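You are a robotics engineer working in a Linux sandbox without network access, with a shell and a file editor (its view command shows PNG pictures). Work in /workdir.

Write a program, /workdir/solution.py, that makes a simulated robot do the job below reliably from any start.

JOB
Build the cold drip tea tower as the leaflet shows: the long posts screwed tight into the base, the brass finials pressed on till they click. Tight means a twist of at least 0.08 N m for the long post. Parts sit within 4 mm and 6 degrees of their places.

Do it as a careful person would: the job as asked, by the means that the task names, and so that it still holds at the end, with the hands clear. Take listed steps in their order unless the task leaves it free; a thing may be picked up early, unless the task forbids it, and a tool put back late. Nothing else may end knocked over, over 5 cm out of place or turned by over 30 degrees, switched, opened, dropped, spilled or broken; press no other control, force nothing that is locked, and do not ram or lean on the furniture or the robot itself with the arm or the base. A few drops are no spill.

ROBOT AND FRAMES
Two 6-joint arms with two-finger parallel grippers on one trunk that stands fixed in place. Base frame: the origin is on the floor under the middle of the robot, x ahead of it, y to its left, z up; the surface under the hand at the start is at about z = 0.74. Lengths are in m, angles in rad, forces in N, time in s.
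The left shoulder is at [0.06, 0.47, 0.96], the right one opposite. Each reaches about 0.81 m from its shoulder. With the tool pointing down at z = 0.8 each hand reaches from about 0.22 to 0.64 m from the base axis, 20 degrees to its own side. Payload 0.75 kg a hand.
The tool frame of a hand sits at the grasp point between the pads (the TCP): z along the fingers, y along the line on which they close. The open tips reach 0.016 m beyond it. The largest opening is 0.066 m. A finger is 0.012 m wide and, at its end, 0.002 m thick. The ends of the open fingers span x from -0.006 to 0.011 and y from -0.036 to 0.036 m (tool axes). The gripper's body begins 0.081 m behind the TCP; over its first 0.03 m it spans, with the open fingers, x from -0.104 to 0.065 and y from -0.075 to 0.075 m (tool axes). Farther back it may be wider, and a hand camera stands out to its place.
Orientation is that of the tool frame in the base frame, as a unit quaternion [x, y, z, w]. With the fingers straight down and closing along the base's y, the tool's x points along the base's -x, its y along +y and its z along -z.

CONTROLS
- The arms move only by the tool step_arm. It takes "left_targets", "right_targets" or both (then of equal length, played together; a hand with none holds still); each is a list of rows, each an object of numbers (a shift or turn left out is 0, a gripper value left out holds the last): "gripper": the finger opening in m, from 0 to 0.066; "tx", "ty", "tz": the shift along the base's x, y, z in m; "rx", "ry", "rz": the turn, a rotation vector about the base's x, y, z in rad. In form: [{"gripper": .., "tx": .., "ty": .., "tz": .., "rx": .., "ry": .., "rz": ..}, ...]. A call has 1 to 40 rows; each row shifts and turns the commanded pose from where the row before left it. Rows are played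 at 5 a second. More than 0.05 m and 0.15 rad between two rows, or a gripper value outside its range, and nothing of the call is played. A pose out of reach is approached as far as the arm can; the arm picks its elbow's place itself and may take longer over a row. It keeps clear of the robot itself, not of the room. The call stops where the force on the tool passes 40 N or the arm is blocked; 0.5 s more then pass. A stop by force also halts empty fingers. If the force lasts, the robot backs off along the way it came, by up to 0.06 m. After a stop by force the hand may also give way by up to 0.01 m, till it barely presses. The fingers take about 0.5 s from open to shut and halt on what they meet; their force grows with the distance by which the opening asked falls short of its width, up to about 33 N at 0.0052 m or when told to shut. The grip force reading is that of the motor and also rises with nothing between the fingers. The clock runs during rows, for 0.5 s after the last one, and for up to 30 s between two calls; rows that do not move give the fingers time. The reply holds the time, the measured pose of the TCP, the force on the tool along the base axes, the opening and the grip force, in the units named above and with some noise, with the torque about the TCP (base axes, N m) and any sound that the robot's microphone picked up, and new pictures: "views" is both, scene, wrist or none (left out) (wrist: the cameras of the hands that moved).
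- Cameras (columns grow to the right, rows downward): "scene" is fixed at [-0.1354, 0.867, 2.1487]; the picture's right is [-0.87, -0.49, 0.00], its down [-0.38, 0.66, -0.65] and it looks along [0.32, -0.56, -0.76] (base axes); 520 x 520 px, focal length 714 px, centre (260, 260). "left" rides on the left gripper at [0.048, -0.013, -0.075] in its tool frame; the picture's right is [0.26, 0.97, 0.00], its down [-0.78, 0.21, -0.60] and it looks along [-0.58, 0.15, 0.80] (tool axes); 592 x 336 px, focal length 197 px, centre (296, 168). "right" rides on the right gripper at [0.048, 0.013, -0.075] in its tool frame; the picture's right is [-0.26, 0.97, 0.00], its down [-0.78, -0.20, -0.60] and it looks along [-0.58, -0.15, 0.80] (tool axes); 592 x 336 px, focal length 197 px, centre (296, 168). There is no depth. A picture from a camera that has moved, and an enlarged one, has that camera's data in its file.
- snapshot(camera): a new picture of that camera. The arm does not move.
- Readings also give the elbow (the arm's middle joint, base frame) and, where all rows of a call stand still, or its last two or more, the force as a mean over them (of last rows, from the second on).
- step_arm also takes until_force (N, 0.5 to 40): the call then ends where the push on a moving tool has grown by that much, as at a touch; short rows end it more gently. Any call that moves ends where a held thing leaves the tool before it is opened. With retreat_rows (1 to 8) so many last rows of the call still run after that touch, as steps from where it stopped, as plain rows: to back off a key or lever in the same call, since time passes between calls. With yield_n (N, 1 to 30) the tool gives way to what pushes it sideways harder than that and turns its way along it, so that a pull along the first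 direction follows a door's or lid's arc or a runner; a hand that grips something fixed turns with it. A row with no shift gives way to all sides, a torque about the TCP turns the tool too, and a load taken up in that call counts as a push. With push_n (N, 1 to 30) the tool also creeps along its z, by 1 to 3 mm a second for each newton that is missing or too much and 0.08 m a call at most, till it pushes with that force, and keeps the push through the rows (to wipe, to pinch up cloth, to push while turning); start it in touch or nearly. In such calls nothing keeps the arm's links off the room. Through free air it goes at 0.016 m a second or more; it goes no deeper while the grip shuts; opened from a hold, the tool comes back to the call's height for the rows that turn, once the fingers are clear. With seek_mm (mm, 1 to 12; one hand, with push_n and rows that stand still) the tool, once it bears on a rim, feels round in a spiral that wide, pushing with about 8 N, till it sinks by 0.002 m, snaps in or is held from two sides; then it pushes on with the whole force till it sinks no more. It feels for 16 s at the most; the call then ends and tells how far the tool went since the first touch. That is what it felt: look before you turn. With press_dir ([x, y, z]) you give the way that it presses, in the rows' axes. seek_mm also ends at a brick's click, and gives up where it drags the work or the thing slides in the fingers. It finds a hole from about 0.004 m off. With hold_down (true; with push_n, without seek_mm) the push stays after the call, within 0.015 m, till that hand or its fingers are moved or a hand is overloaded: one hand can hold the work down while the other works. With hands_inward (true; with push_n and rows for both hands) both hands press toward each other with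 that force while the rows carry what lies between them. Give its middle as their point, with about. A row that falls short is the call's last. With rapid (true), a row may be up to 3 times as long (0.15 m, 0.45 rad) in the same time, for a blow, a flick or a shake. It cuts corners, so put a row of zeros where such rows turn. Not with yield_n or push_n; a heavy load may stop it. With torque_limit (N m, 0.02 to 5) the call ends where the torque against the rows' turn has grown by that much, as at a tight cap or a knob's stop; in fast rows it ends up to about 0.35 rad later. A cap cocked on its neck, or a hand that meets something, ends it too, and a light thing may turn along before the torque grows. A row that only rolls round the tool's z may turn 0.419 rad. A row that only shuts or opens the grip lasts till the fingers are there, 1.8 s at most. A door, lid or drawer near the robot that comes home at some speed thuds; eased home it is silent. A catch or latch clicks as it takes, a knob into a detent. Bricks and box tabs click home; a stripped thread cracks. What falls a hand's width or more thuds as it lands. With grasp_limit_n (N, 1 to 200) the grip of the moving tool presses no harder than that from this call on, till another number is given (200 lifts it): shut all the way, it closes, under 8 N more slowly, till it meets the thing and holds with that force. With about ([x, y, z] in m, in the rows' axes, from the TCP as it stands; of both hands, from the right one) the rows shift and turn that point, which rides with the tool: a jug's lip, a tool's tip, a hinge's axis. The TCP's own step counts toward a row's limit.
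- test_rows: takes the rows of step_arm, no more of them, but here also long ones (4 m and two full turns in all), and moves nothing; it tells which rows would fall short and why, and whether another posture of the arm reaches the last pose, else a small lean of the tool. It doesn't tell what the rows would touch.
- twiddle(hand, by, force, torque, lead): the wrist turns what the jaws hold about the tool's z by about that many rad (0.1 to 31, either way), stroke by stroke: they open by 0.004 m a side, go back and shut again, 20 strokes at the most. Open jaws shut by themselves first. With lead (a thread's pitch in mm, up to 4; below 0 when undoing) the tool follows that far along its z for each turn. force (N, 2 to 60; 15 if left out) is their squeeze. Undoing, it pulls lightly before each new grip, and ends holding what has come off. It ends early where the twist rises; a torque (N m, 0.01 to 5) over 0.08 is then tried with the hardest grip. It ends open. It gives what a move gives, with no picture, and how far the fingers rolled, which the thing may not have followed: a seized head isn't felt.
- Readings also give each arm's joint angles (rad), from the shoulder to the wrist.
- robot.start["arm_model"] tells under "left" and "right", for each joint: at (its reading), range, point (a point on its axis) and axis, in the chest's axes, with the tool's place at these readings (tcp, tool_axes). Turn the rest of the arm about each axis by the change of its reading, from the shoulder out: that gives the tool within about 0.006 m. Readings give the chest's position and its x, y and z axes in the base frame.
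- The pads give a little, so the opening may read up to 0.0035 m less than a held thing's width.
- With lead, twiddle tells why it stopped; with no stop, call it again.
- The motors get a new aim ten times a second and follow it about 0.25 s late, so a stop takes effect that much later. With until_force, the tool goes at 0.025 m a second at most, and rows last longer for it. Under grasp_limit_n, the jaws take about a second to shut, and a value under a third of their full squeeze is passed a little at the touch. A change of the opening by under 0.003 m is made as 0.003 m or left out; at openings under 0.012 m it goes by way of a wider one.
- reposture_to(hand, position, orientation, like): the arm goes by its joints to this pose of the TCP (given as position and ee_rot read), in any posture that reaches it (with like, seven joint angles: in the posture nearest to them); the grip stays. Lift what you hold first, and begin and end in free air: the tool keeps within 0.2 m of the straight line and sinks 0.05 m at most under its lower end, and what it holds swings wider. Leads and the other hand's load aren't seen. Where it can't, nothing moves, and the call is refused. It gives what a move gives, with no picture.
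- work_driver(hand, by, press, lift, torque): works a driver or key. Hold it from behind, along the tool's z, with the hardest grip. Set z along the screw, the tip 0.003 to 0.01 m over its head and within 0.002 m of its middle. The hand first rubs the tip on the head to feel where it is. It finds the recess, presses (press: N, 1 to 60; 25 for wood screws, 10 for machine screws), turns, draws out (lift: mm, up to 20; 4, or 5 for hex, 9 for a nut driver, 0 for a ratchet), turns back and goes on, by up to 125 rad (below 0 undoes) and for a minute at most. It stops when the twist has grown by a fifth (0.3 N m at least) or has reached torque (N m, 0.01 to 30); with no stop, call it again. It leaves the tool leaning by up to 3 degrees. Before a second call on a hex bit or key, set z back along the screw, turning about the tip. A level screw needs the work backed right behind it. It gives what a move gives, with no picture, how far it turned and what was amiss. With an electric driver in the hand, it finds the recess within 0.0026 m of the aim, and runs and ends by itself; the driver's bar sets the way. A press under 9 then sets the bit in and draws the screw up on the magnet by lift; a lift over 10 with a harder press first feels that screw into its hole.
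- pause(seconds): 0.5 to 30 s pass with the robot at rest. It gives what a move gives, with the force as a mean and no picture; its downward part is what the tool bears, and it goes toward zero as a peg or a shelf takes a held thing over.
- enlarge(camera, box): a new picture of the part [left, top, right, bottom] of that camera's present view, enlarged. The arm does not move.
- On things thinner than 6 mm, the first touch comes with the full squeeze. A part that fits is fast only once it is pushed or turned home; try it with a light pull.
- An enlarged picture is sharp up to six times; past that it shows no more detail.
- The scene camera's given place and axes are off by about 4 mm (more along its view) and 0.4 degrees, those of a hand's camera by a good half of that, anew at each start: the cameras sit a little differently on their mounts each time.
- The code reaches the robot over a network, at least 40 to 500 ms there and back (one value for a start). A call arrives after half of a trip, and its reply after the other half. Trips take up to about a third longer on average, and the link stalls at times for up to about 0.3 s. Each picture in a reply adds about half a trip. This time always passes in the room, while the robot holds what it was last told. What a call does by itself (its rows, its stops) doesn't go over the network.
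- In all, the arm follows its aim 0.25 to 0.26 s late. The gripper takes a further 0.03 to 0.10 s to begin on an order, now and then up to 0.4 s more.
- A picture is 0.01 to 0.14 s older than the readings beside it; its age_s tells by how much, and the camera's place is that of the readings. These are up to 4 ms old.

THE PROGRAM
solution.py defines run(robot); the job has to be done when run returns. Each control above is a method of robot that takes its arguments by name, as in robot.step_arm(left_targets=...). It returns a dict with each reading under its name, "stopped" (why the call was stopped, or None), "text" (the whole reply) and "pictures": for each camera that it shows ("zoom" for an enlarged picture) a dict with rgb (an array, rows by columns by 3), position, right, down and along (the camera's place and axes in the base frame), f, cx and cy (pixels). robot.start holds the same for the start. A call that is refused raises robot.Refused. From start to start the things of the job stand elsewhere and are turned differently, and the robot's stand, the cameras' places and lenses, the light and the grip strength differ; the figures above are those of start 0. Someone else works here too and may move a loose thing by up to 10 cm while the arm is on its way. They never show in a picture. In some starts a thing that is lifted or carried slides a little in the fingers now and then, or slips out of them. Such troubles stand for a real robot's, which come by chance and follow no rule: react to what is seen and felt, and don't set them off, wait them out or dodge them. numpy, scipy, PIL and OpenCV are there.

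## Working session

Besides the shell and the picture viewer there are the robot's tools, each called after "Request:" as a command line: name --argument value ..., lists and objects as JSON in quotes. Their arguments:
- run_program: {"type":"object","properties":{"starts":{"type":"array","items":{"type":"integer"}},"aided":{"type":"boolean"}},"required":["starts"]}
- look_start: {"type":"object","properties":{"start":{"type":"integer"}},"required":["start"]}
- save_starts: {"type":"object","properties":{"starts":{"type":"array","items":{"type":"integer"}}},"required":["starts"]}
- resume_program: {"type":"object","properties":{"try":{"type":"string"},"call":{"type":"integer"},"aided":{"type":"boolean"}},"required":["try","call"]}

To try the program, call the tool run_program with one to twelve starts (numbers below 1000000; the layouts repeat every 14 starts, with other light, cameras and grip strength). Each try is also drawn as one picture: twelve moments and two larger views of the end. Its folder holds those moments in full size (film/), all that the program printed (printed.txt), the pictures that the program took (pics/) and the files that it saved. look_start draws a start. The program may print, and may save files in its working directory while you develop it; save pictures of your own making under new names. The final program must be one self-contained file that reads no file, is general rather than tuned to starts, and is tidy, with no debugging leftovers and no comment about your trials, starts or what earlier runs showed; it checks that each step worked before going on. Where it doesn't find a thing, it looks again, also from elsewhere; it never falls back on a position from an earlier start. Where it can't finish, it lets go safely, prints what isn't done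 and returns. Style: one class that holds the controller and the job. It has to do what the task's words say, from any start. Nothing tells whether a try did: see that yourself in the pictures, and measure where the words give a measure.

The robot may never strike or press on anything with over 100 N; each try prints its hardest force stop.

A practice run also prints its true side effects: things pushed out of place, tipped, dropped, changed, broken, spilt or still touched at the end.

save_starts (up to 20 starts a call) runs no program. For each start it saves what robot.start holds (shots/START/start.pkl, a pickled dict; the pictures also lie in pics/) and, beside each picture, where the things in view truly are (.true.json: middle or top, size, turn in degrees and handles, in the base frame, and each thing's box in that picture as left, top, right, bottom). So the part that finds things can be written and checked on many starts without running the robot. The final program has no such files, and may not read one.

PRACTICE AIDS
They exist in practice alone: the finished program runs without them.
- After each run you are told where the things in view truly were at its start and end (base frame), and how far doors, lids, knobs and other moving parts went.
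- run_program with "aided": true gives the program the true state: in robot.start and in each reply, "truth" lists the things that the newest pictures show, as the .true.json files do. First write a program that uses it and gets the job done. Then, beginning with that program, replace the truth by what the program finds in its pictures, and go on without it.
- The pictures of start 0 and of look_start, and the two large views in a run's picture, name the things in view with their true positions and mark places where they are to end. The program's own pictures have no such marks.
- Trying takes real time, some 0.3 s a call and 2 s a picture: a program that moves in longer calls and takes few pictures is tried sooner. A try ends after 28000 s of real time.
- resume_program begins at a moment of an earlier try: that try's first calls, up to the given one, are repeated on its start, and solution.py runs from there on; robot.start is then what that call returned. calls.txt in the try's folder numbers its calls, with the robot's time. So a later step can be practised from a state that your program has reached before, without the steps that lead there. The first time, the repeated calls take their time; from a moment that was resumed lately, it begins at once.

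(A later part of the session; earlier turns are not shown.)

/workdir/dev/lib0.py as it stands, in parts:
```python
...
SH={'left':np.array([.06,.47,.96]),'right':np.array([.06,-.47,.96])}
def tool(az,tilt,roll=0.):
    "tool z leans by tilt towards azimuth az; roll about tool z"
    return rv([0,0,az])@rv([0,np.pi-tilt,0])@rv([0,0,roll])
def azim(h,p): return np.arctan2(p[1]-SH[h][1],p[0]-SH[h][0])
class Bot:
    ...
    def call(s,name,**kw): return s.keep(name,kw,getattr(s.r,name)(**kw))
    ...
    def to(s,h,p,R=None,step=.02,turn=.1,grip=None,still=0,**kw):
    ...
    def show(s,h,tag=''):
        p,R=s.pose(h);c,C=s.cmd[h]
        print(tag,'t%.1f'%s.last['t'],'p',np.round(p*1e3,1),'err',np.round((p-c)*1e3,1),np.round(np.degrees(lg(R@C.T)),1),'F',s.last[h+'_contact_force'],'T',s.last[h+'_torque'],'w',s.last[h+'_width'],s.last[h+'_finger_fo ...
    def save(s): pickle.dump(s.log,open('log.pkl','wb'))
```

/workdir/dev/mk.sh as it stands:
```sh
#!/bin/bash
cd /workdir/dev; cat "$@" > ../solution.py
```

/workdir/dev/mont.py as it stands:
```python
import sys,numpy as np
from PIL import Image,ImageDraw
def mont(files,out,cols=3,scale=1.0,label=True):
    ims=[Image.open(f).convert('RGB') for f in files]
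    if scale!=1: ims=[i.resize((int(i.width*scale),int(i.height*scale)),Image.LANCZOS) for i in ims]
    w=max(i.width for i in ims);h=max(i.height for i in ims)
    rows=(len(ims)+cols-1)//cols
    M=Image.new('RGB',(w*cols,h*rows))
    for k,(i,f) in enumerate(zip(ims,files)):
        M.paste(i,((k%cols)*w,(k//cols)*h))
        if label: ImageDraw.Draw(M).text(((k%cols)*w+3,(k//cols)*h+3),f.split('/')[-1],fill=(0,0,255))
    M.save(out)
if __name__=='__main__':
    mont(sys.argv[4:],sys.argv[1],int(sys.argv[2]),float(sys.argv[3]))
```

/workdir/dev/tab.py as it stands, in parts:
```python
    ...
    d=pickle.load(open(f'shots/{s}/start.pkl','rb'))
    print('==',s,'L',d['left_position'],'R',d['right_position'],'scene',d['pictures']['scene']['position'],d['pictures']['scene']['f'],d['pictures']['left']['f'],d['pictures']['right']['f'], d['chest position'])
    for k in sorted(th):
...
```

```bash
cd /workdir/runs; cat $(ls -d */ | tail -1)printed.txt
```

```text
zero t0.8 p [ 345.5 -235.7 1061.1] err [-0.2 -0.6 -0.2] [-0.2  0.1  0. ] F [-1.4, -0.4, -0.4] T [0.07, -0.02, 0.03] w 0.0659 0.0
zero t1.6 p [ 345.5 -235.7 1061.2] err [-0.2 -0.6 -0.1] [-0.2  0.1  0. ] F [-0.5, -0.8, -0.6] T [0.04, 0.0, -0.01] w 0.0659 0.0
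zero t2.5 p [ 345.5 -235.6 1061.2] err [-0.2 -0.5 -0.1] [-0.2 -0.   0. ] F [-1.3, -0.6, -0.1] T [0.03, 0.01, -0.03] w 0.0659 0.0
go t5.3 p [ 449.1 -116.5  982.9] err [-0.9  3.5  2.9] [0.4 0.3 0.6] F [-0.1, 0.2, 1.6] T [0.0, 0.01, 0.0] w 0.0659 0.1
t: 5.3
left_position: [0.3333, 0.1183, 1.0462]
left_ee_rot: [0.002, 1.0, 0.007, -0.007]
left_contact_force: [0.2, -0.2, 1.1]
left_torque: [0.04, 0.04, 0.02]
left_width: 0.0659
left_finger_force: 0.1
left_joint angles: [0.909, 0.316, 0.0, 1.19, 0.002, 1.656, 0.904]
left_elbow: [0.1519, 0.352, 1.2269]
right_position: [0.4491, -0.1165, 0.9829]
right_ee_rot: [-0.339, 0.876, 0.128, 0.318]
right_contact_force: [-0.1, 0.2, 1.6]
right_torque: [0.0, 0.01, 0.0]
right_width: 0.0659
right_finger_force: 0.1
right_joint angles: [0.733, 0.195, 0.0, 1.738, 0.024, 0.51, -0.023]
right_elbow: [0.1469, -0.3918, 1.243]
right joints allow a turn about the tool's z of: [2.967, -2.967]
chest position: [-0.0001, -0.0, 0.9601]
chest axes: [[1.0, 0.0, 0.0], [0.0, 1.0, 0.0], [0.0, 0.0, 1.0]]
zero t6.1 p [ 449.3 -116.3  982.7] err [-0.7  3.7  2.7] [0.5 0.4 0.5] F [0.7, -0.6, 1.0] T [-0.02, 0.05, -0.01] w 0.0659 0.1
zero t6.9 p [ 449.3 -116.4  982.5] err [-0.7  3.6  2.5] [0.5 0.4 0.5] F [-0.1, 0.4, 0.7] T [-0.06, 0.02, 0.01] w 0.0659 0.1
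zero t7.7 p [ 449.3 -116.5  982.4] err [-0.7  3.5  2.4] [0.5 0.4 0.5] F [0.1, 0.5, 1.1] T [-0.05, 0.04, -0.02] w 0.0659 0.0
pause t10.3 p [ 449.3 -116.8  982.1] err [-0.7  3.2  2.1] [0.3 0.5 0.5] F [-0.2, -0.3, 1.5] T [0.04, 0.02, 0.04] w 0.0659 0.0
ax01 t11.2 p [ 449.7 -117.1  981.9] err [-2.3  2.9  1.9] [0.4 0.5 0.6] F [-0.8, 0.6, 1.0] T [-0.03, 0.02, -0.02] w 0.0659 0.1
ax01 t12.0 p [ 450.3 -117.5  979.3] err [-3.7  2.5 -0.7] [0.2 0.7 0.6] F [-2.1, 0.2, 0.8] T [-0.01, 0.06, 0.0] w 0.0659 0.1
ax01 t12.8 p [ 451.8 -119.   977.9] err [-4.2  1.  -2.1] [0.2 0.7 0.6] F [-0.9, -1.4, 0.0] T [-0.02, 0.0, 0.0] w 0.0659 0.1
ax01 t13.6 p [ 452.5 -119.6  975.8] err [-5.5  0.4 -4.2] [0.1 0.9 0.6] F [-3.5, -1.7, -0.2] T [0.03, 0.0, 0.02] w 0.0659 0.0
ax01 t14.4 p [ 455.2 -119.4  976.6] err [-4.8  0.6 -3.4] [0.1 0.9 0.6] F [-2.9, -1.0, -1.0] T [0.04, 0.0, -0.02] w 0.0659 0.2
ax01 t15.2 p [ 456.1 -120.3  976. ] err [-5.9 -0.3 -4. ] [0.  0.9 0.6] F [-2.5, -0.9, -0.5] T [-0.02, -0.02, -0.01] w 0.0659 0.2
ax0-1 t16.1 p [ 456.2 -120.3  976.1] err [-3.8 -0.3 -3.9] [0.  0.9 0.6] F [-0.8, -0.7, 0.2] T [0.0, 0.05, -0.02] w 0.0659 0.1
ax0-1 t16.9 p [ 456.5 -120.5  976.2] err [-1.5 -0.5 -3.8] [-0.1  0.8  0.5] F [0.3, 0.4, 0.5] T [0.0, 0.03, -0.01] w 0.0659 0.1
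ax0-1 t17.7 p [ 456.8 -120.8  976.4] err [ 0.8 -0.8 -3.6] [0.1 0.8 0.4] F [1.1, 1.0, -0.3] T [-0.02, 0.03, -0.01] w 0.0659 0.1
ax0-1 t18.5 p [ 455.9 -121.6  973.9] err [ 1.9 -1.6 -6.1] [-0.1  1.   0.2] F [1.6, 1.0, 0.8] T [-0.05, 0.04, -0.02] w 0.0659 0.1
ax0-1 t19.3 p [ 453.4 -122.4  970. ] err [  1.4  -2.4 -10. ] [-0.5  1.4  0.3] F [2.6, 1.9, -0.4] T [0.03, 0.01, 0.02] w 0.0659 0.0
ax0-1 t20.1 p [ 451.9 -122.5  968.6] err [  1.9  -2.5 -11.4] [-0.5  1.3  0.1] F [2.5, 1.8, -0.8] T [0.01, 0.03, -0.01] w 0.0659 0.0
ax11 t20.9 p [ 450.6 -121.4  968.7] err [  0.6  -3.4 -11.3] [-0.5  1.3  0.1] F [2.2, 1.0, -0.5] T [-0.01, 0.02, 0.0] w 0.0659 0.1
ax11 t21.8 p [ 450.2 -120.3  968.9] err [  0.2  -4.3 -11.1] [-0.5  1.3  0.1] F [-0.2, -0.9, -0.6] T [0.04, -0.01, 0.02] w 0.0659 0.1
ax11 t22.6 p [ 449.9 -118.4  970.9] err [-0.1 -4.4 -9.1] [-0.4  1.1  0.2] F [-0.9, -1.0, -1.4] T [0.03, -0.01, 0.05] w 0.0659 0.1
ax11 t23.4 p [ 449.7 -116.3  972.7] err [-0.3 -4.3 -7.3] [-0.3  1.   0.2] F [-1.0, -2.0, -1.6] T [0.03, -0.04, 0.0] w 0.0659 0.2
ax11 t24.2 p [ 449.4 -115.6  973. ] err [-0.6 -5.6 -7. ] [-0.3  1.   0.2] F [-1.0, -2.1, 0.0] T [0.05, -0.04, 0.02] w 0.0659 0.0
ax11 t25.0 p [ 449.  -113.6  975. ] err [-1.  -5.6 -5. ] [-0.2  0.8  0.2] F [-2.0, -2.2, -0.8] T [0.02, -0.04, -0.02] w 0.0659 0.0
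ax1-1 t25.8 p [ 449.  -113.4  975.1] err [-1.  -3.4 -4.9] [-0.1  0.9  0.1] F [-1.1, -1.5, -0.3] T [0.02, -0.05, 0.02] w 0.0659 0.1
ax1-1 t26.6 p [ 448.9 -113.1  975.3] err [-1.1 -1.1 -4.7] [0.1 0.8 0.2] F [1.3, 1.2, 1.3] T [-0.03, 0.04, -0.01] w 0.0659 0.0
ax1-1 t27.5 p [ 448.4 -112.6  975.2] err [-1.6  1.4 -4.8] [0.  0.9 0.5] F [0.4, 1.7, 0.6] T [0.01, 0.05, -0.01] w 0.0659 0.0
ax1-1 t28.3 p [ 447.6 -113.4  973.5] err [-2.4  2.6 -6.5] [-0.1  0.9  0.6] F [-0.2, 2.8, 0.2] T [-0.01, 0.0, -0.01] w 0.0659 0.0
ax1-1 t29.1 p [ 447.6 -115.5  971.3] err [-2.4  2.5 -8.7] [-0.3  1.3  0.4] F [1.3, 2.1, 0.2] T [-0.06, 0.05, -0.02] w 0.0659 0.0
ax1-1 t29.9 p [ 447.4 -117.4  969.1] err [ -2.6   2.6 -10.9] [-0.4  1.4  0.5] F [2.1, 2.5, 0.7] T [-0.03, 0.0, 0.03] w 0.0659 0.0
ax21 t30.7 p [ 447.5 -117.8  969.9] err [ -2.5   2.2 -12.1] [-0.3  1.4  0.6] F [2.0, 2.3, -0.8] T [-0.01, -0.01, 0.0] w 0.0659 0.0
ax21 t31.6 p [ 447.  -118.7  970.8] err [ -3.    1.3 -13.2] [-0.4  1.4  0.6] F [2.1, 1.1, -0.1] T [0.01, -0.01, -0.02] w 0.0659 0.1
ax21 t32.4 p [ 446.3 -119.5  971.2] err [ -3.7   0.5 -14.8] [-0.6  1.5  0.6] F [1.4, 1.1, -2.1] T [-0.01, -0.02, -0.01] w 0.0659 0.0
ax21 t33.2 p [ 446.2 -120.5  972.3] err [ -3.8  -0.5 -15.7] [-0.7  1.8  0.5] F [-0.6, 1.0, -1.9] T [0.03, -0.05, 0.0] w 0.0659 0.2
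ax21 t34.0 p [ 446.5 -120.7  973.8] err [ -3.5  -0.7 -16.2] [-0.9  1.8  0.6] F [1.1, -0.5, -1.0] T [0.02, -0.03, -0.03] w 0.0659 0.2
ax21 t34.8 p [ 446.3 -121.   976.8] err [ -3.7  -1.  -15.2] [-0.9  1.8  0.6] F [-0.2, -0.2, -1.4] T [0.03, -0.02, 0.01] w 0.0659 0.1
ax2-1 t35.6 p [ 446.9 -120.5  977.3] err [ -3.1  -0.5 -12.7] [-0.6  1.7  0.5] F [1.4, 0.4, -0.8] T [-0.02, 0.02, 0.01] w 0.0659 0.1
ax2-1 t36.4 p [ 447.7 -119.7  978.5] err [-2.3  0.3 -9.5] [-0.3  1.3  0.4] F [1.3, 1.5, -0.1] T [-0.05, 0.05, -0.02] w 0.0659 0.0
ax2-1 t37.3 p [ 447.9 -119.6  978.2] err [-2.1  0.4 -7.8] [-0.2  1.2  0.5] F [1.8, 2.2, 0.1] T [-0.02, 0.07, -0.02] w 0.0659 0.0
ax2-1 t38.1 p [ 448.5 -119.1  978.8] err [-1.5  0.9 -5.2] [0.  1.  0.6] F [1.1, 0.0, 0.6] T [-0.02, 0.04, 0.0] w 0.0659 0.1
ax2-1 t38.9 p [ 448.6 -119.1  978.5] err [-1.4  0.9 -3.5] [0.  0.9 0.5] F [0.7, 0.8, 1.1] T [0.01, 0.04, -0.02] w 0.0659 0.1
ax2-1 t39.7 p [ 448.5 -119.1  977.6] err [-1.5  0.9 -2.4] [0.1 0.8 0.5] F [0.5, 1.0, 1.1] T [-0.04, 0.03, 0.01] w 0.0659 0.0
right hand would fall short: row 1 (row 1: the arm is stretched; short by 0.077 m and 0.0 rad; no clear posture reaches the last pose from here)
27.8959903717041
```

```bash
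cd /workdir/dev; cat > kin.py <<'E'
import numpy as np
from scipy.spatial.transform import Rotation as Rot
def rv(v): return Rot.from_rotvec(v).as_matrix()
def lg(R): return Rot.from_matrix(R).as_rotvec()
J6=[0,1,3,4,5,6]
class Arm:
    def __init__(s,m,chest=np.array([0,0,.96])):
        s.at=np.array(m['at'])[J6]; s.pt=np.array(m['point'])[J6]+chest
        a=np.array(m['axis'])[J6]; s.ax=a/np.linalg.norm(a,axis=1)[:,None]
        s.tcp=np.array(m['tcp'])+chest; s.R=Rot.from_matrix(np.array(m['tool_axes']).T).as_matrix()
        s.rng=np.array(m['range'])[J6]
    def fk(s,q,jac=False):
        R=np.eye(3);t=np.zeros(3);A=[];P=[]
        for j in range(6):
            A.append(R@s.ax[j]);P.append(R@s.pt[j]+t)
            Q=rv(s.ax[j]*(q[j]-s.at[j])); t=t+R@(s.pt[j]-Q@s.pt[j]); R=R@Q
        p=R@s.tcp+t
        if jac:
            A=np.array(A);P=np.array(P)
            return p,R@s.R,np.vstack([np.cross(A,p-P).T,A.T])
        return p,R@s.R
    def ik(s,p,R,q):
        q=np.array(q,float)
        for i in range(40):
            a,A,J=s.fk(q,True); e=np.r_[p-a,lg(R@A.T)]
            if np.abs(e).max()<1e-7:break
            d=np.linalg.solve(J.T@J+1e-6*np.eye(6),J.T@e); q+=d*min(1,.3/np.abs(d).max())
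        return q
E
cat > a1.py <<'E'
import pickle,sys
from kin import *
np.set_printoptions(precision=1,suppress=True,linewidth=200)
L=pickle.load(open(sys.argv[1],'rb')); h='right'
arm=Arm(L[0][2]['arm_model'][h])
for n,kw,r,c in L:
    if h+'_position' not in r: continue
    q=np.array(r[h+'_joint angles'])[J6]; p,R=arm.fk(q)
    P=np.array(r[h+'_position']);Q=Rot.from_quat(r[h+'_ee_rot']).as_matrix()
    qc=arm.ik(*c[h],q)
    print((P-p)*1e3,lg(Q@R.T)*1e3,'q',(q-np.round(np.array(L[5][2][h+'_joint angles'])[J6],3))*1e3,'q-qc',(q-qc)*1e3)
E
ls ../runs/004_start0; python3 a1.py ../runs/004_start0/log.pkl
```

```text
calls.txt
film
film.png
log.pkl
pics
printed.txt
solution.py
[0.4 0.4 0. ] [1.7 0.1 0.8] q [ -45. -150. -228.  -28. 1100.  710.] q-qc [ 0.5 -1.2  1.6 -1.3  0.6  1.3]
[ 0.3 -0.1 -0.2] [-1.7  1.3  0.8] q [ -45. -150. -228.  -28. 1101.  710.] q-qc [ 0.5 -1.2  1.6 -1.3  1.6  1.3]
[-0.1  0.1  0.7] [1.1 1.  0.8] q [ -45. -148. -228.  -30. 1101.  710.] q-qc [ 0.5  0.8  1.6 -3.3  1.6  1.3]
[-0.4 -0.   0.1] [-0.1  0.6  0.9] q [ -45. -148. -230.  -30. 1101.  710.] q-qc [ 0.5  0.8 -0.4 -3.3  1.6  1.3]
[ 0.   0.1 -0.6] [ 0.7 -0.   0.1] q [ 0. -2.  0. -4.  4.  1.] q-qc [  1.6   1.  -14.1  24.   14.  -22.2]
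[ 0.  -0.4 -0.3] [-0.5  0.4 -0.2] q [0. 0. 0. 0. 0. 0.] q-qc [  1.6   3.  -14.1  28.   10.  -23.2]
[ 0.  -0.5 -0.5] [-0.5  0.4 -0.2] q [0. 0. 0. 0. 0. 0.] q-qc [  1.6   3.  -14.1  28.   10.  -23.2]
[-0.3  0.5  0.3] [ 0.8 -1.1  1.8] q [-2.  0.  2.  0.  0.  0.] q-qc [ -0.4   3.  -12.1  28.   10.  -23.2]
[-0.3  0.2 -0. ] [-1.9  0.6  0.7] q [-2.  0.  2.  0.  0.  0.] q-qc [ -0.4   3.  -12.1  28.   10.  -23.2]
[-0.2 -0.3 -0.5] [-2.   1.8  1.3] q [-3.  0.  2.  5. -2. -7.] q-qc [  1.9  -1.6  -5.7  28.5   6.1 -23.7]
[-0.1 -0.3 -0.5] [-2.   1.7 -0.7] q [ -5.   5.   2.   9.  -2. -13.] q-qc [  3.3  -1.1   0.8  28.    4.1 -23.2]
[ 0.4  0.  -0.1] [-0.5 -2.1  0.7] q [-10.   7.   4.  16.  -2. -21.] q-qc [  1.6  -3.7   9.3  30.6   2.1 -24.8]
[ 0.2 -0.4 -0.3] [ 0.5  0.6 -0.9] q [-12.  12.   2.  19.  -2. -27.] q-qc [  2.9  -3.3  13.9  29.3   0.1 -24.5]
[-0.   0.2  0.5] [ 1.6  0.4 -0.1] q [-17.  18.  -7.  23.   2. -34.] q-qc [  1.2  -1.9  11.5  29.    2.1 -25.3]
[ 0.1 -0.3 -0. ] [-0.6 -0.2  0.3] q [-19.  19.  -8.  26.   2. -39.] q-qc [  2.4  -5.5  17.2  27.8  -0.1 -24.1]
[ 0.2 -0.3  0.1] [-0.6 -0.2  0.3] q [-19.  19.  -8.  26.   2. -39.] q-qc [ -0.8  -0.9  10.5  32.    2.1 -30.3]
[ 0.4 -0.3  0.2] [-0.6  0.4 -1.6] q [-19.  19.  -8.  23.   2. -37.] q-qc [ -4.1   3.7   3.9  33.3   4.1 -34.5]
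[ 0.3 -0.6  0.1] [ 1.2  1.  -1.3] q [-19.  19.  -8.  21.   0. -34.] q-qc [ -7.4   8.3  -2.7  35.6   4.1 -37.8]
[0.5 0.1 0.5] [ 0.9 -1.9 -0.6] q [-19.  19.  -1.  17.   0. -27.] q-qc [-10.7  12.9  -2.2  36.    6.1 -37.2]
[-0.   0.5  0.3] [1.6 1.5 1.1] q [-17.  19.   9.  10.  -3. -20.] q-qc [-12.1  17.4   1.3  33.5   5.1 -36.7]
[-0.1 -0.1 -0.1] [ 0.5 -1.4 -0.8] q [-14.  18.  14.   7.  -7. -14.] q-qc [-12.4  21.   -0.1  35.    3.  -37.2]
[-0.  -0.6 -0. ] [ 0.7 -1.3 -2.3] q [-9. 18. 14.  2. -7. -7.] q-qc [-11.2  16.9   5.7  35.1   1.3 -37.5]
[-0.1  0.2  0.2] [ 1.7 -0.6 -1.2] q [-7. 18. 14. -4. -7.  0.] q-qc [-12.9  12.8  11.5  34.1  -0.5 -37.8]
[-0.3 -0.   0.2] [-1.   0.4 -0.4] q [-3. 18.  9. -9. -7.  8.] q-qc [-12.6   8.7  12.3  34.   -2.3 -36.9]
[ 0.4 -0.   0.5] [ 1.7 -1.6 -1.8] q [  2.  18.   4. -14.  -3.  15.] q-qc [-11.3   4.5  13.3  33.8  -0.1 -37. ]
[0.6 0.2 0.8] [ 1.6 -1.7 -0.7] q [  4.  18.   4. -18.  -3.  21.] q-qc [-12.9   0.4  19.2  34.6  -2.  -37.9]
[ 0.7 -0.2  0.9] [-0.4 -1.4 -0.9] q [  9.  18.  -1. -23.  -2.  29.] q-qc [-11.6  -3.8  20.2  34.4  -2.9 -36.8]
[ 0.3 -0.3  0.2] [ 0.6  1.  -2. ] q [  9.  18.  -3. -23.  -2.  29.] q-qc [ -7.9   0.4  12.2  29.6  -1.  -29.9]
[ 0.3 -0.3  0.3] [ 1.  -0.6 -0.9] q [  9.  18.  -3. -21.  -3.  29.] q-qc [ -4.3   4.5   6.3  26.8  -0.1 -23. ]
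[ 0.3 -0.4  0.1] [-1.1 -0.9  1.5] q [  9.  18.  -3. -12.  -3.  19.] q-qc [ -0.6   8.7   0.3  31.    1.7 -25.9]
[0.  0.2 0.5] [ 0.4 -2.6  0.6] q [ 7. 18.  2. -9. -3. 12.] q-qc [  1.1  12.8  -0.5  29.1   3.5 -25.8]
[ 0.2 -0.1  0.3] [-0.3 -0.5 -1.7] q [ 4. 18.  7. -5. -3.  7.] q-qc [  1.8  16.9  -1.3  28.1   5.3 -23.5]
[-0.2  0.1  0.4] [ 0.8 -1.1 -0.9] q [ 0. 18. 14.  0. -7.  0.] q-qc [  1.6  21.   -0.1  28.    3.  -23.2]
[ 0.1 -0.4 -0.9] [-1.   1.3  1.3] q [ 0. 14. 14.  2. -7. -2.] q-qc [  1.6  19.3   3.7  30.   -3.2 -25.2]
[-0.2  0.1  0.2] [-0.1 -1.5  0.7] q [-2. 12. 16.  3. -3. -4.] q-qc [ -0.4  19.7   9.5  31.   -5.4 -27.2]
[0.1 0.2 0.1] [ 0.  -2.4  0.4] q [-2.  9. 16.  3.  5. -4.] q-qc [ -0.4  19.   13.4  31.   -3.5 -27.2]
[ 0.3 -0.2  0. ] [ 1.9 -0.4 -2.2] q [-3.  7. 13.  5. 14. -9.] q-qc [ -1.4  19.3  14.3  33.   -0.7 -32.2]
[-0.3  0.2 -0.5] [-1.9  1.1  1. ] q [-5.  5.  9.  5. 19. -9.] q-qc [ -3.4  19.5  14.3  33.   -1.9 -32.2]
[-0.4 -0.1  0. ] [-1.3  0.3  0.8] q [-5.  2.  4.  5. 28. -9.] q-qc [ -3.4  18.7  13.3  33.    0.9 -32.2]
[0.  0.2 0.3] [ 1.1 -0.8 -0.8] q [-5.  2.  4.  5. 26. -9.] q-qc [ -3.4  16.5   9.3  33.    5.1 -32.2]
[-0.2  0.2  0.5] [ 1.2 -1.5 -2.1] q [-5.  2.  4.  5. 18. -9.] q-qc [ -3.4  14.3   5.3  33.    3.3 -32.2]
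[-0.2  0.1  0.5] [ 1.3 -0.2 -0.8] q [-5.  2.  7.  5. 11. -9.] q-qc [ -3.4  12.    4.4  33.    2.5 -32.2]
[-0.3  0.   0.4] [0.8 0.9 0.2] q [-5.  2.  7.  5.  5. -9.] q-qc [ -3.4   9.7   0.5  33.    2.6 -32.2]
[-0.2  0.1  0.5] [ 0.8 -0.1  0. ] q [-5.  2.  9.  5.  2. -9.] q-qc [ -3.4   7.3  -1.3  33.    5.8 -32.2]
[0.  0.1 0.7] [-1.2 -1.5  0.7] q [-5.  2. 14.  7. -5. -9.] q-qc [ -3.4   5.   -0.1  35.    5.  -32.2]
```

```bash
cd /workdir/dev; cat > e2.py <<'E'
def run(robot):
    b=Bot(robot); t0=time.time()
    rng=np.random.default_rng(1)
    base=np.array([.435,.01,.768])
    park={'left':np.array([.2,.75,1.05]),'right':np.array([.2,-.75,1.05])}
    def rep(h,p,R):
        r=b.call('reposture_to',hand=h,position=list(map(float,p)),orientation=list(map(float,Rot.from_matrix(R).as_quat())))
        b.cmd[h]=(np.array(p),R); b.show(h,'rep'); return r
    for h in SH:
        p=np.array([.33,SH[h][1]*1.2,1.08]); r=rep(h,p,tool(azim(h,p),0.))
    print(r['text'])
    b.call('snapshot',camera='scene')
    for h in ('right','left'):
        for i in range(16):
            p=base+np.array([rng.uniform(-.09,.05),rng.uniform(-.06,.06)+(.05 if h=='left' else -.05),rng.uniform(.2,.27) if h=='right' else rng.uniform(.1,.27)])
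            R=tool(azim(h,p)+rng.uniform(-.3,.3),rng.uniform(.55,.9),rng.uniform(-.3,.3)+(0 if i<8 else 2.6))
            r=b.to(h,p,R,still=2,views='wrist',turn=.14); b.show(h,f'{i}')
        p=np.array([.33,SH[h][1]*1.2,1.08]); b.to(h,p,tool(azim(h,p),0.,1.),turn=.14)
    print(time.time()-t0)
    b.save()
E
./mk.sh lib0.py e2.py
```

```text
(no output)
```

Request:
run_program --starts '[6]'

```text
start 6: the program ran to its end; ended at 96 s after 37 calls; force stops 0; side effects: none; picture: runs/005_start6/film.png
truly, at the start (base frame, m): ring shelf middle [0.52, 0.315, 0.767], turned -90.0 degrees; ring shelf middle [0.34, 0.215, 0.767], turned -90.0 degrees; short post middle [0.47, -0.14, 0.802], turned -90.0 degrees; short post middle [0.47, -0.21, 0.802], turned -90.0 degrees; short post middle [0.47, -0.28, 0.802], turned -90.0 degrees; tea flask middle [0.298, -0.155, 0.795], turned -57.0 degrees; leaf glass middle [0.479, -0.359, 0.786], turned 92.0 degrees; water globe middle [0.285, -0.414, 0.803], turned 63.0 degrees; globe lid middle [0.513, 0.175, 0.765], turned 132.0 degrees; long post middle [0.565, -0.14, 0.836], turned 90.0 degrees; brass finial middle [0.585, 0.163, 0.763], turned 53.0 degrees; long post middle [0.565, -0.21, 0.836], turned 90.0 degrees; brass finial middle [0.58, 0.115, 0.763], turned 90.0 degrees; long post middle [0.565, -0.28, 0.836], turned 90.0 degrees; brass finial middle [0.58, 0.055, 0.763], turned 90.0 degrees; wiper cage middle [0.47, -0.8, 0.775], turned -90.0 degrees
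truly, at the end (base frame, m): ring shelf middle [0.52, 0.315, 0.767], turned -90.0 degrees; ring shelf middle [0.34, 0.215, 0.767], turned -90.0 degrees; short post middle [0.47, -0.14, 0.802], turned -90.0 degrees; short post middle [0.47, -0.21, 0.802], turned -90.0 degrees; short post middle [0.47, -0.28, 0.802], turned -90.0 degrees; tea flask middle [0.298, -0.155, 0.795], turned -57.0 degrees; leaf glass middle [0.479, -0.359, 0.786], turned 92.0 degrees; water globe middle [0.285, -0.414, 0.803], turned 63.0 degrees; globe lid middle [0.513, 0.175, 0.765], turned 132.0 degrees; long post middle [0.565, -0.14, 0.836], turned 90.0 degrees; brass finial middle [0.585, 0.163, 0.763], turned 53.0 degrees; long post middle [0.565, -0.21, 0.836], turned 90.0 degrees; brass finial middle [0.58, 0.115, 0.763], turned 90.0 degrees; long post middle [0.565, -0.28, 0.836], turned 90.0 degrees; brass finial middle [0.58, 0.055, 0.763], turned 90.0 degrees; wiper cage middle [0.47, -0.8, 0.775], turned -90.0 degrees
[ 442.3  -44.4 1002.2] err [-28.    4.9  -7.1] [-5.   1.2 14.9] F [-1.6, -1.9, -0.7] T [0.04, -0.01, 0.02] w 0.0659 0.1
13 t39.3 p [ 438.4    7.  1004. ] err [-22.4   0.7 -10.2] [-8.   1.9 12.6] F [-2.0, -3.1, -1.5] T [0.02, 0.0, 0.01] w 0.0659 0.1
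14 t41.4 p [ 436.5  -82.  1013.1] err [-24.9  10.5 -12.7] [-6.1  3.7 14.2] F [3.1, 2.7, 0.4] T [0.04, 0.0, 0.05] w 0.0659 0.0
15 t42.8 p [419.  -74.  997.1] err [-22.8   4.6   1.4] [-4.4  3.  14. ] F [0.1, 1.0, 1.1] T [-0.03, 0.05, -0.02] w 0.0659 0.0
0 t54.9 p [356.4  81.6 921.3] err [ -3.4   5.6 -11.4] [1.6 0.9 0.1] F [-1.3, 1.7, -0.4] T [0.04, -0.04, 0.03] w 0.0659 0.0
1 t57.3 p [460.1  77.  991.8] err [ -6.3   1.1 -13.9] [ 1.2  1.3 -0.4] F [-2.8, 2.4, -0.8] T [-0.01, -0.02, 0.03] w 0.0659 0.0
2 t59.6 p [479.9  32.2 897.9] err [ -4.6   3.  -13.8] [1.3 1.5 0.3] F [-2.9, 2.0, 0.2] T [-0.05, 0.0, 0.04] w 0.0659 0.2
3 t61.2 p [441.2  16.9 909.4] err [ -1.5   1.5 -22.6] [ 2.2  1.6 -0.2] F [2.8, -3.2, -0.5] T [0.06, 0.05, 0.0] w 0.0659 0.1
4 t63.5 p [424.8  98.1 974. ] err [ -2.3  -2.7 -17.5] [ 1.3  1.5 -0.5] F [1.8, -2.8, -0.6] T [0.0, -0.01, -0.03] w 0.0659 0.2
5 t66.0 p [357.3  29.9 906.4] err [-3.1  5.5 -9.8] [1.1 1.1 0.5] F [-0.9, 1.8, 0.8] T [0.0, 0.05, 0.05] w 0.0659 0.0
6 t68.8 p [475.8  93.2 978.7] err [ -5.2   0.2 -23.8] [ 2.1  2.1 -0.3] F [-1.1, -0.1, -1.9] T [-0.01, -0.06, 0.0] w 0.0659 0.1
7 t71.3 p [441.5  61.8 875.1] err [-0.   1.8 -6. ] [0.7 0.7 0.3] F [0.3, -0.6, 0.7] T [0.03, 0.03, 0.02] w 0.0659 0.1
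8 t75.9 p [416.   96.  901.8] err [  0.2   1.8 -16.4] [1.4 1.1 0.7] F [2.4, -3.6, -1.1] T [0.05, 0.06, 0.05] w 0.0659 0.2
9 t77.8 p [474.3  49.9 905.7] err [ -5.8   1.7 -12.5] [ 1.1  1.2 -0. ] F [-2.9, 2.9, -0.2] T [-0.04, -0.03, 0.03] w 0.0659 0.0
10 t80.0 p [370.8  49.7 888.7] err [ -0.5   2.6 -18.7] [1.6 1.  0.4] F [1.9, -2.7, -1.3] T [0.01, 0.0, 0.02] w 0.0659 0.1
11 t81.7 p [420.8  82.9 928.2] err [-11.7  -0.3 -28.5] [1.6 2.3 2.7] F [-1.8, -0.3, -2.3] T [-0.09, -0.02, 0.11] w 0.0659 0.1
12 t83.6 p [366.1 114.7 979.1] err [ -7.1  -3.9 -17.8] [2.  0.9 1.4] F [3.1, -1.8, 0.2] T [0.06, 0.05, 0.0] w 0.0659 0.1
13 t85.5 p [385.1  79.5 896.1] err [-13.3  19.   25.3] [ 3.5  1.8 -0.1] F [-0.6, 1.0, -0.1] T [0.06, 0.07, -0.02] w 0.0659 0.0
14 t87.4 p [431.5  68.1 925.2] err [-18.3  15.   21.6] [ 2.9  2.8 -1.4] F [-2.0, 2.8, -1.0] T [0.01, -0.05, -0.01] w 0.0659 0.0
15 t89.7 p [ 470.1   44.9 1017.7] err [-14.8  13.4   5.4] [4.4 3.6 0.1] F [-1.0, 0.4, -1.7] T [0.04, 0.01, 0.01] w 0.0659 0.0
74.6879894733429
```

```bash
cd /workdir/runs; d=$(ls -d */ | tail -1); head -24 ${d}printed.txt; cd $d; python3 ../../dev/mont.py /tmp/m.png 4 0.8 $(ls pics/*_right.png pics/*_left.png | grep -v 000_ | awk 'NR%2==0')
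```

```text
rep t2.2 p [ 331.7  564.1 1074.6] err [ 1.7  0.1 -5.4] [-0.3  1.  -0.1] F [2.1, 1.0, 1.6] T [0.0, -0.02, 0.03] w 0.0659 0.0
rep t3.6 p [ 331.9 -566.3 1074.2] err [ 1.9 -2.3 -5.8] [0.2 0.9 0.2] F [2.8, -1.0, 1.4] T [0.01, -0.01, -0.04] w 0.0659 0.0
t: 3.6
left_position: [0.3315, 0.564, 1.0744]
left_ee_rot: [-0.166, 0.986, -0.002, -0.01]
left_contact_force: [2.5, 0.3, 1.5]
left_torque: [0.03, 0.03, 0.04]
left_width: 0.0659
left_finger_force: 0.0
left_joint angles: [-0.333, -0.223, 0.0, 1.766, 0.002, 1.62, -0.002]
left_elbow: [0.0521, 0.4672, 1.2659]
right_position: [0.3319, -0.5663, 1.0742]
right_ee_rot: [0.165, 0.986, 0.0, -0.008]
right_contact_force: [2.8, -1.0, 1.4]
right_torque: [0.01, -0.01, -0.04]
right_width: 0.0659
right_finger_force: 0.0
right_joint angles: [-0.339, -0.223, 0.0, 1.766, -0.002, 1.614, -0.009]
right_elbow: [0.0519, -0.467, 1.2661]
chest position: [-0.0, 0.0001, 0.9598]
chest axes: [[1.0, 0.0, 0.0], [0.0, 1.0, 0.0], [0.0, 0.0, 1.0]]
0 t10.8 p [417.1   8.4 965. ] err [  0.4  -5.7 -13.1] [-1.3  1.2 -0.6] F [-2.8, -2.7, 0.4] T [-0.01, -0.02, -0.01] w 0.0659 0.1
1 t13.0 p [464.6 -52.6 987.3] err [  3.7  -1.7 -19.2] [-1.5  1.3 -0.3] F [3.3, 2.6, -0.4] T [0.07, 0.0, 0.03] w 0.0659 0.1
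2 t15.1 p [391.1  -8.7 977.2] err [ -0.1  -3.3 -12. ] [-1.2  0.8 -0.2] F [-2.5, -2.4, -0.3] T [0.04, -0.01, -0.04] w 0.0659 0.0
```

View /tmp/m.png

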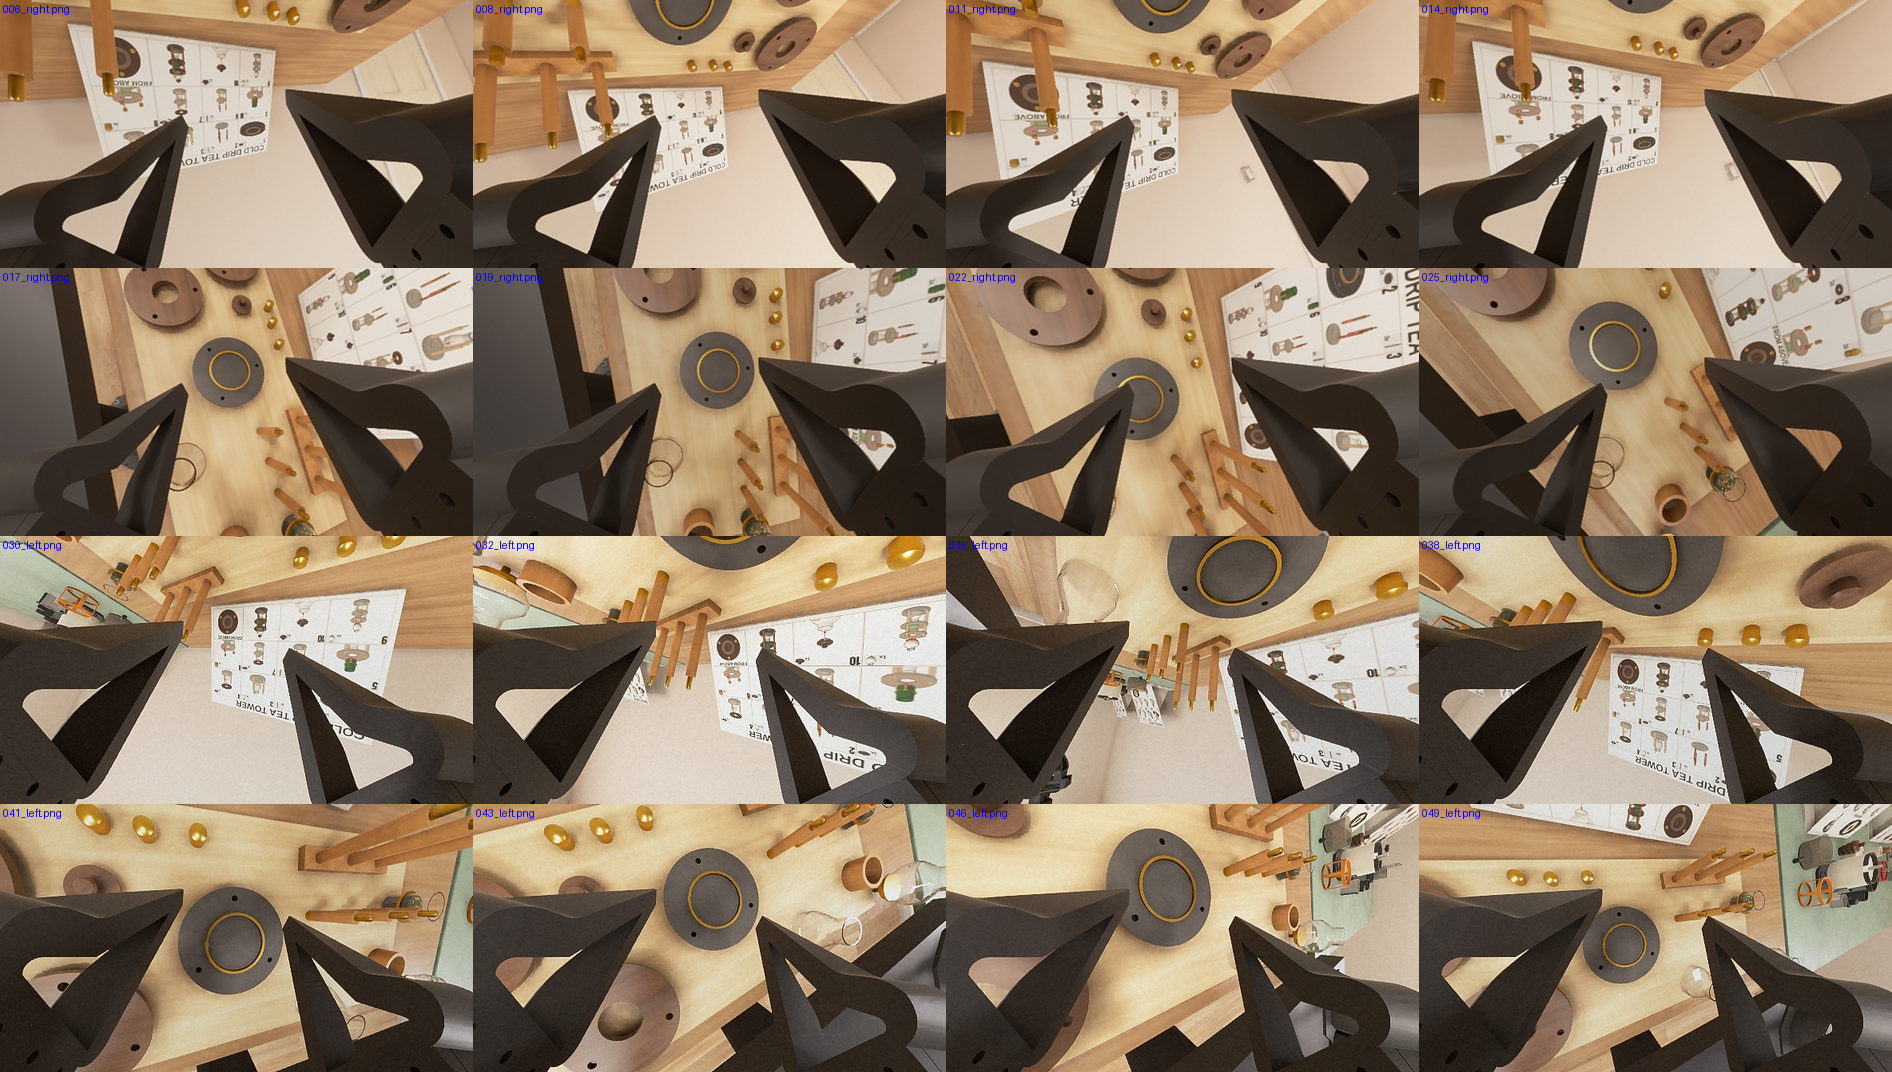

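```bash
cd /workdir/dev; cat > e3.py <<'E'
def zoom(b,cam,P,size,pic=None):
    v=pic or b.r.start['pictures'][cam]
    d=np.array(P)-v['position']; z=d@v['along']
    u=v['cx']+v['f']*(d@v['right'])/z; w=v['cy']+v['f']*(d@v['down'])/z; s=size*v['f']/z/2
    H,W=v['rgb'].shape[:2]; sx=s*W/H
    box=[max(0,u-sx),max(0,w-s),min(W,u+sx),min(H,w+s)]
    try: return b.call('enlarge',camera=cam,box=[float(x) for x in box])
    except Exception as e: print(e)
def run(robot):
    b=Bot(robot); t0=time.time()
    def rep(h,p,R):
        r=b.call('reposture_to',hand=h,position=list(map(float,p)),orientation=list(map(float,Rot.from_matrix(R).as_quat())))
        b.cmd[h]=(np.array(p),R); b.show(h,'rep'); return r
    for h in SH:
        p=np.array([.33,SH[h][1]*1.3,1.08]); r=rep(h,p,tool(azim(h,p),0.))
    r=b.call('snapshot',camera='scene')
    T=r['truth']; print(T)
    for t in T:
        if t['name'] in('water globe','leaf glass','tea flask','tower base','ring shelf','globe lid'): zoom(b,'scene',t['centre'],.2 if t['size'][0]>.1 else .16)
        if t['name'] in('long post','short post') and abs(t['centre'][1]+.21)<.01: zoom(b,'scene',t['centre'],.24)
    # gripper from the side
    p=np.array([.40,-.25,1.0]); 
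    for roll in (0,1.57,):
        b.to('right',p,tool(1.57,0,roll),turn=.14,still=2)
        zoom(b,'scene',p+[0,0,.09],.3)
    p=np.array([.40,-.05,1.0]); b.to('right',p,tool(0,0,0),turn=.14,still=2)
    p=np.array([.40,.2,1.0]); rep('left',p,tool(-1.57,1.0,0)); r=b.call('snapshot',camera='left'); zoom(b,'left',[.4,-.05,1.07],.26,r['pictures']['left'])
    b.to('right',b.cmd['right'][0],tool(0,0,1.57),turn=.14,still=2); zoom(b,'left',[.4,-.05,1.07],.26,r['pictures']['left'])
    b.save()
E
./mk.sh lib0.py e3.py
```

```text
(no output)
```

Request:
run_program --starts '[2]' --aided true

```text
start 2: the program ran to its end; ended at 22 s after 21 calls; force stops 0; side effects: none; picture: runs/006_start2/film.png
truly, at the start (base frame, m): ring shelf middle [0.57, 0.315, 0.767], turned -90.0 degrees; ring shelf middle [0.39, 0.215, 0.767], turned -90.0 degrees; short post middle [0.52, -0.14, 0.802], turned -90.0 degrees; short post middle [0.52, -0.21, 0.802], turned -90.0 degrees; short post middle [0.52, -0.28, 0.802], turned -90.0 degrees; tea flask middle [0.358, -0.16, 0.795], turned -166.0 degrees; leaf glass middle [0.517, -0.36, 0.786], turned 86.0 degrees; water globe middle [0.344, -0.413, 0.803], turned -109.0 degrees; globe lid middle [0.625, -0.03, 0.765], turned -90.0 degrees; long post middle [0.615, -0.14, 0.836], turned 90.0 degrees; brass finial middle [0.35, 0.053, 0.763], turned 49.0 degrees; long post middle [0.615, -0.21, 0.836], turned 90.0 degrees; brass finial middle [0.666, 0.165, 0.763], turned 161.0 degrees; long post middle [0.615, -0.28, 0.836], turned 90.0 degrees; brass finial middle [0.51, 0.148, 0.763], turned -174.0 degrees; tower base middle [0.485, 0.01, 0.761], turned -90.0 degrees
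truly, at the end (base frame, m): ring shelf middle [0.57, 0.315, 0.767], turned -90.0 degrees; ring shelf middle [0.39, 0.215, 0.767], turned -90.0 degrees; short post middle [0.52, -0.14, 0.802], turned -90.0 degrees; short post middle [0.52, -0.21, 0.802], turned -90.0 degrees; short post middle [0.52, -0.28, 0.802], turned -90.0 degrees; tea flask middle [0.358, -0.16, 0.795], turned -166.0 degrees; leaf glass middle [0.517, -0.36, 0.786], turned 86.0 degrees; water globe middle [0.344, -0.413, 0.803], turned -109.0 degrees; globe lid middle [0.625, -0.03, 0.765], turned -90.0 degrees; long post middle [0.615, -0.14, 0.836], turned 90.0 degrees; long post middle [0.615, -0.21, 0.836], turned 90.0 degrees; brass finial middle [0.666, 0.165, 0.763], turned 161.0 degrees; long post middle [0.615, -0.28, 0.836], turned 90.0 degrees; brass finial middle [0.51, 0.148, 0.763], turned -174.0 degrees; tower base middle [0.485, 0.01, 0.761], turned -90.0 degrees; drip tower board middle [0.485, 0.01, 0.765], turned -90.0 degrees
4.6 p [ 332.2 -610.6 1073.7] err [ 2.2  0.4 -6.3] [ 0.6  1.3 -0.1] F [2.7, -0.4, 0.6] T [0.0, -0.01, 0.0] w 0.0661 0.1
[{'name': 'ring shelf', 'centre': [0.57, 0.315, 0.767], 'size': [0.163, 0.164, 0.01], 'yaw': -90.0, 'tilt': 0, 'foot_top_z': [0.762, 0.772]}, {'name': 'ring shelf', 'centre': [0.39, 0.215, 0.767], 'size': [0.163, 0.164, 0.01], 'yaw': -90.0, 'tilt': 0, 'foot_top_z': [0.762, 0.772]}, {'name': 'short post', 'centre': [0.52, -0.14, 0.802], 'size': [0.019, 0.019, 0.105], 'yaw': -90.0, 'tilt': 0, 'foot_top_z': [0.75, 0.855]}, {'name': 'short post', 'centre': [0.52, -0.21, 0.802], 'size': [0.019, 0.019, 0.105], 'yaw': -90.0, 'tilt': 0, 'foot_top_z': [0.75, 0.855]}, {'name': 'short post', 'centre': [0.52, -0.28, 0.802], 'size': [0.019, 0.019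, 0.105], 'yaw': -90.0, 'tilt': 0, 'foot_top_z': [0.75, 0.855]}, {'name': 'tea flask', 'centre': [0.358, -0.16, 0.795], 'size': [0.08, 0.08, 0.09], 'yaw': -166.0, 'tilt': 0, 'foot_top_z': [0.75, 0.84]}, {'name': 'leaf glass', 'centre': [0.517, -0.36, 0.786], 'size': [0.065, 0.063, 0.072], 'yaw': 86.0, 'tilt': 0, 'foot_top_z': [0.75, 0.822]}, {'name': 'water globe', 'centre': [0.344, -0.413, 0.803], 'size': [0.092, 0.09, 0.126], 'yaw': -109.0, 'tilt': 0, 'foot_top_z': [0.74, 0.866]}, {'name': 'globe lid', 'centre': [0.625, -0.03, 0.765], 'size': [0.052, 0.052, 0.031], 'yaw': -90.0, 'tilt': 0, 'foot_top_z': [0.75, 0.781]}, {'name': 'long post', 'centre': [0.615, -0.14, 0.836], 'size': [0.019, 0.019, 0.158], 'yaw': 90.0, 'tilt': 0, 'foot_top_z': [0.757, 0.915]}, {'name': 'brass finial', 'centre': [0.35, 0.053, 0.763], 'size': [0.024, 0.024, 0.026], 'yaw': 49.0, 'tilt': 0, 'foot_top_z': [0.75, 0.776]}, {'name': 'long post', 'centre': [0.615, -0.21, 0.836], 'size': [0.019, 0.019, 0.158], 'yaw': 90.0, 'tilt': 0, 'foot_top_z': [0.757, 0.915]}, {'name': 'brass finial', 'centre': [0.666, 0.165, 0.763], 'size': [0.024, 0.024, 0.026], 'yaw': 161.0, 'tilt': 0, 'foot_top_z': [0.75, 0.776]}, {'name': 'long post', 'centre': [0.615, -0.28, 0.836], 'size': [0.019, 0.019, 0.158], 'yaw': 90.0, 'tilt': 0, 'foot_top_z': [0.757, 0.915]}, {'name': 'brass finial', 'centre': [0.51, 0.148, 0.763], 'size': [0.024, 0.024, 0.026], 'yaw': -174.0, 'tilt': 0, 'foot_top_z': [0.75, 0.776]}, {'name': 'wiper cage', 'centre': [0.52, -0.8, 0.775], 'size': [0.108, 0.108, 0.07], 'yaw': -90.0, 'tilt': 0, 'foot_top_z': [0.74, 0.81]}]
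rep t18.7 p [400.9 202.6 996.2] err [ 0.9  2.6 -3.8] [0.2 0.5 0.4] F [0.5, 0.1, 1.0] T [0.02, 0.04, -0.02] w 0.0661 0.1
```

```bash
cd /workdir/runs; d=$(ls -d */ | tail -1); cd $d; python3 ../../dev/mont.py /tmp/m.png 4 0.9 pics/*_zoom.png
```

```text
(no output)
```

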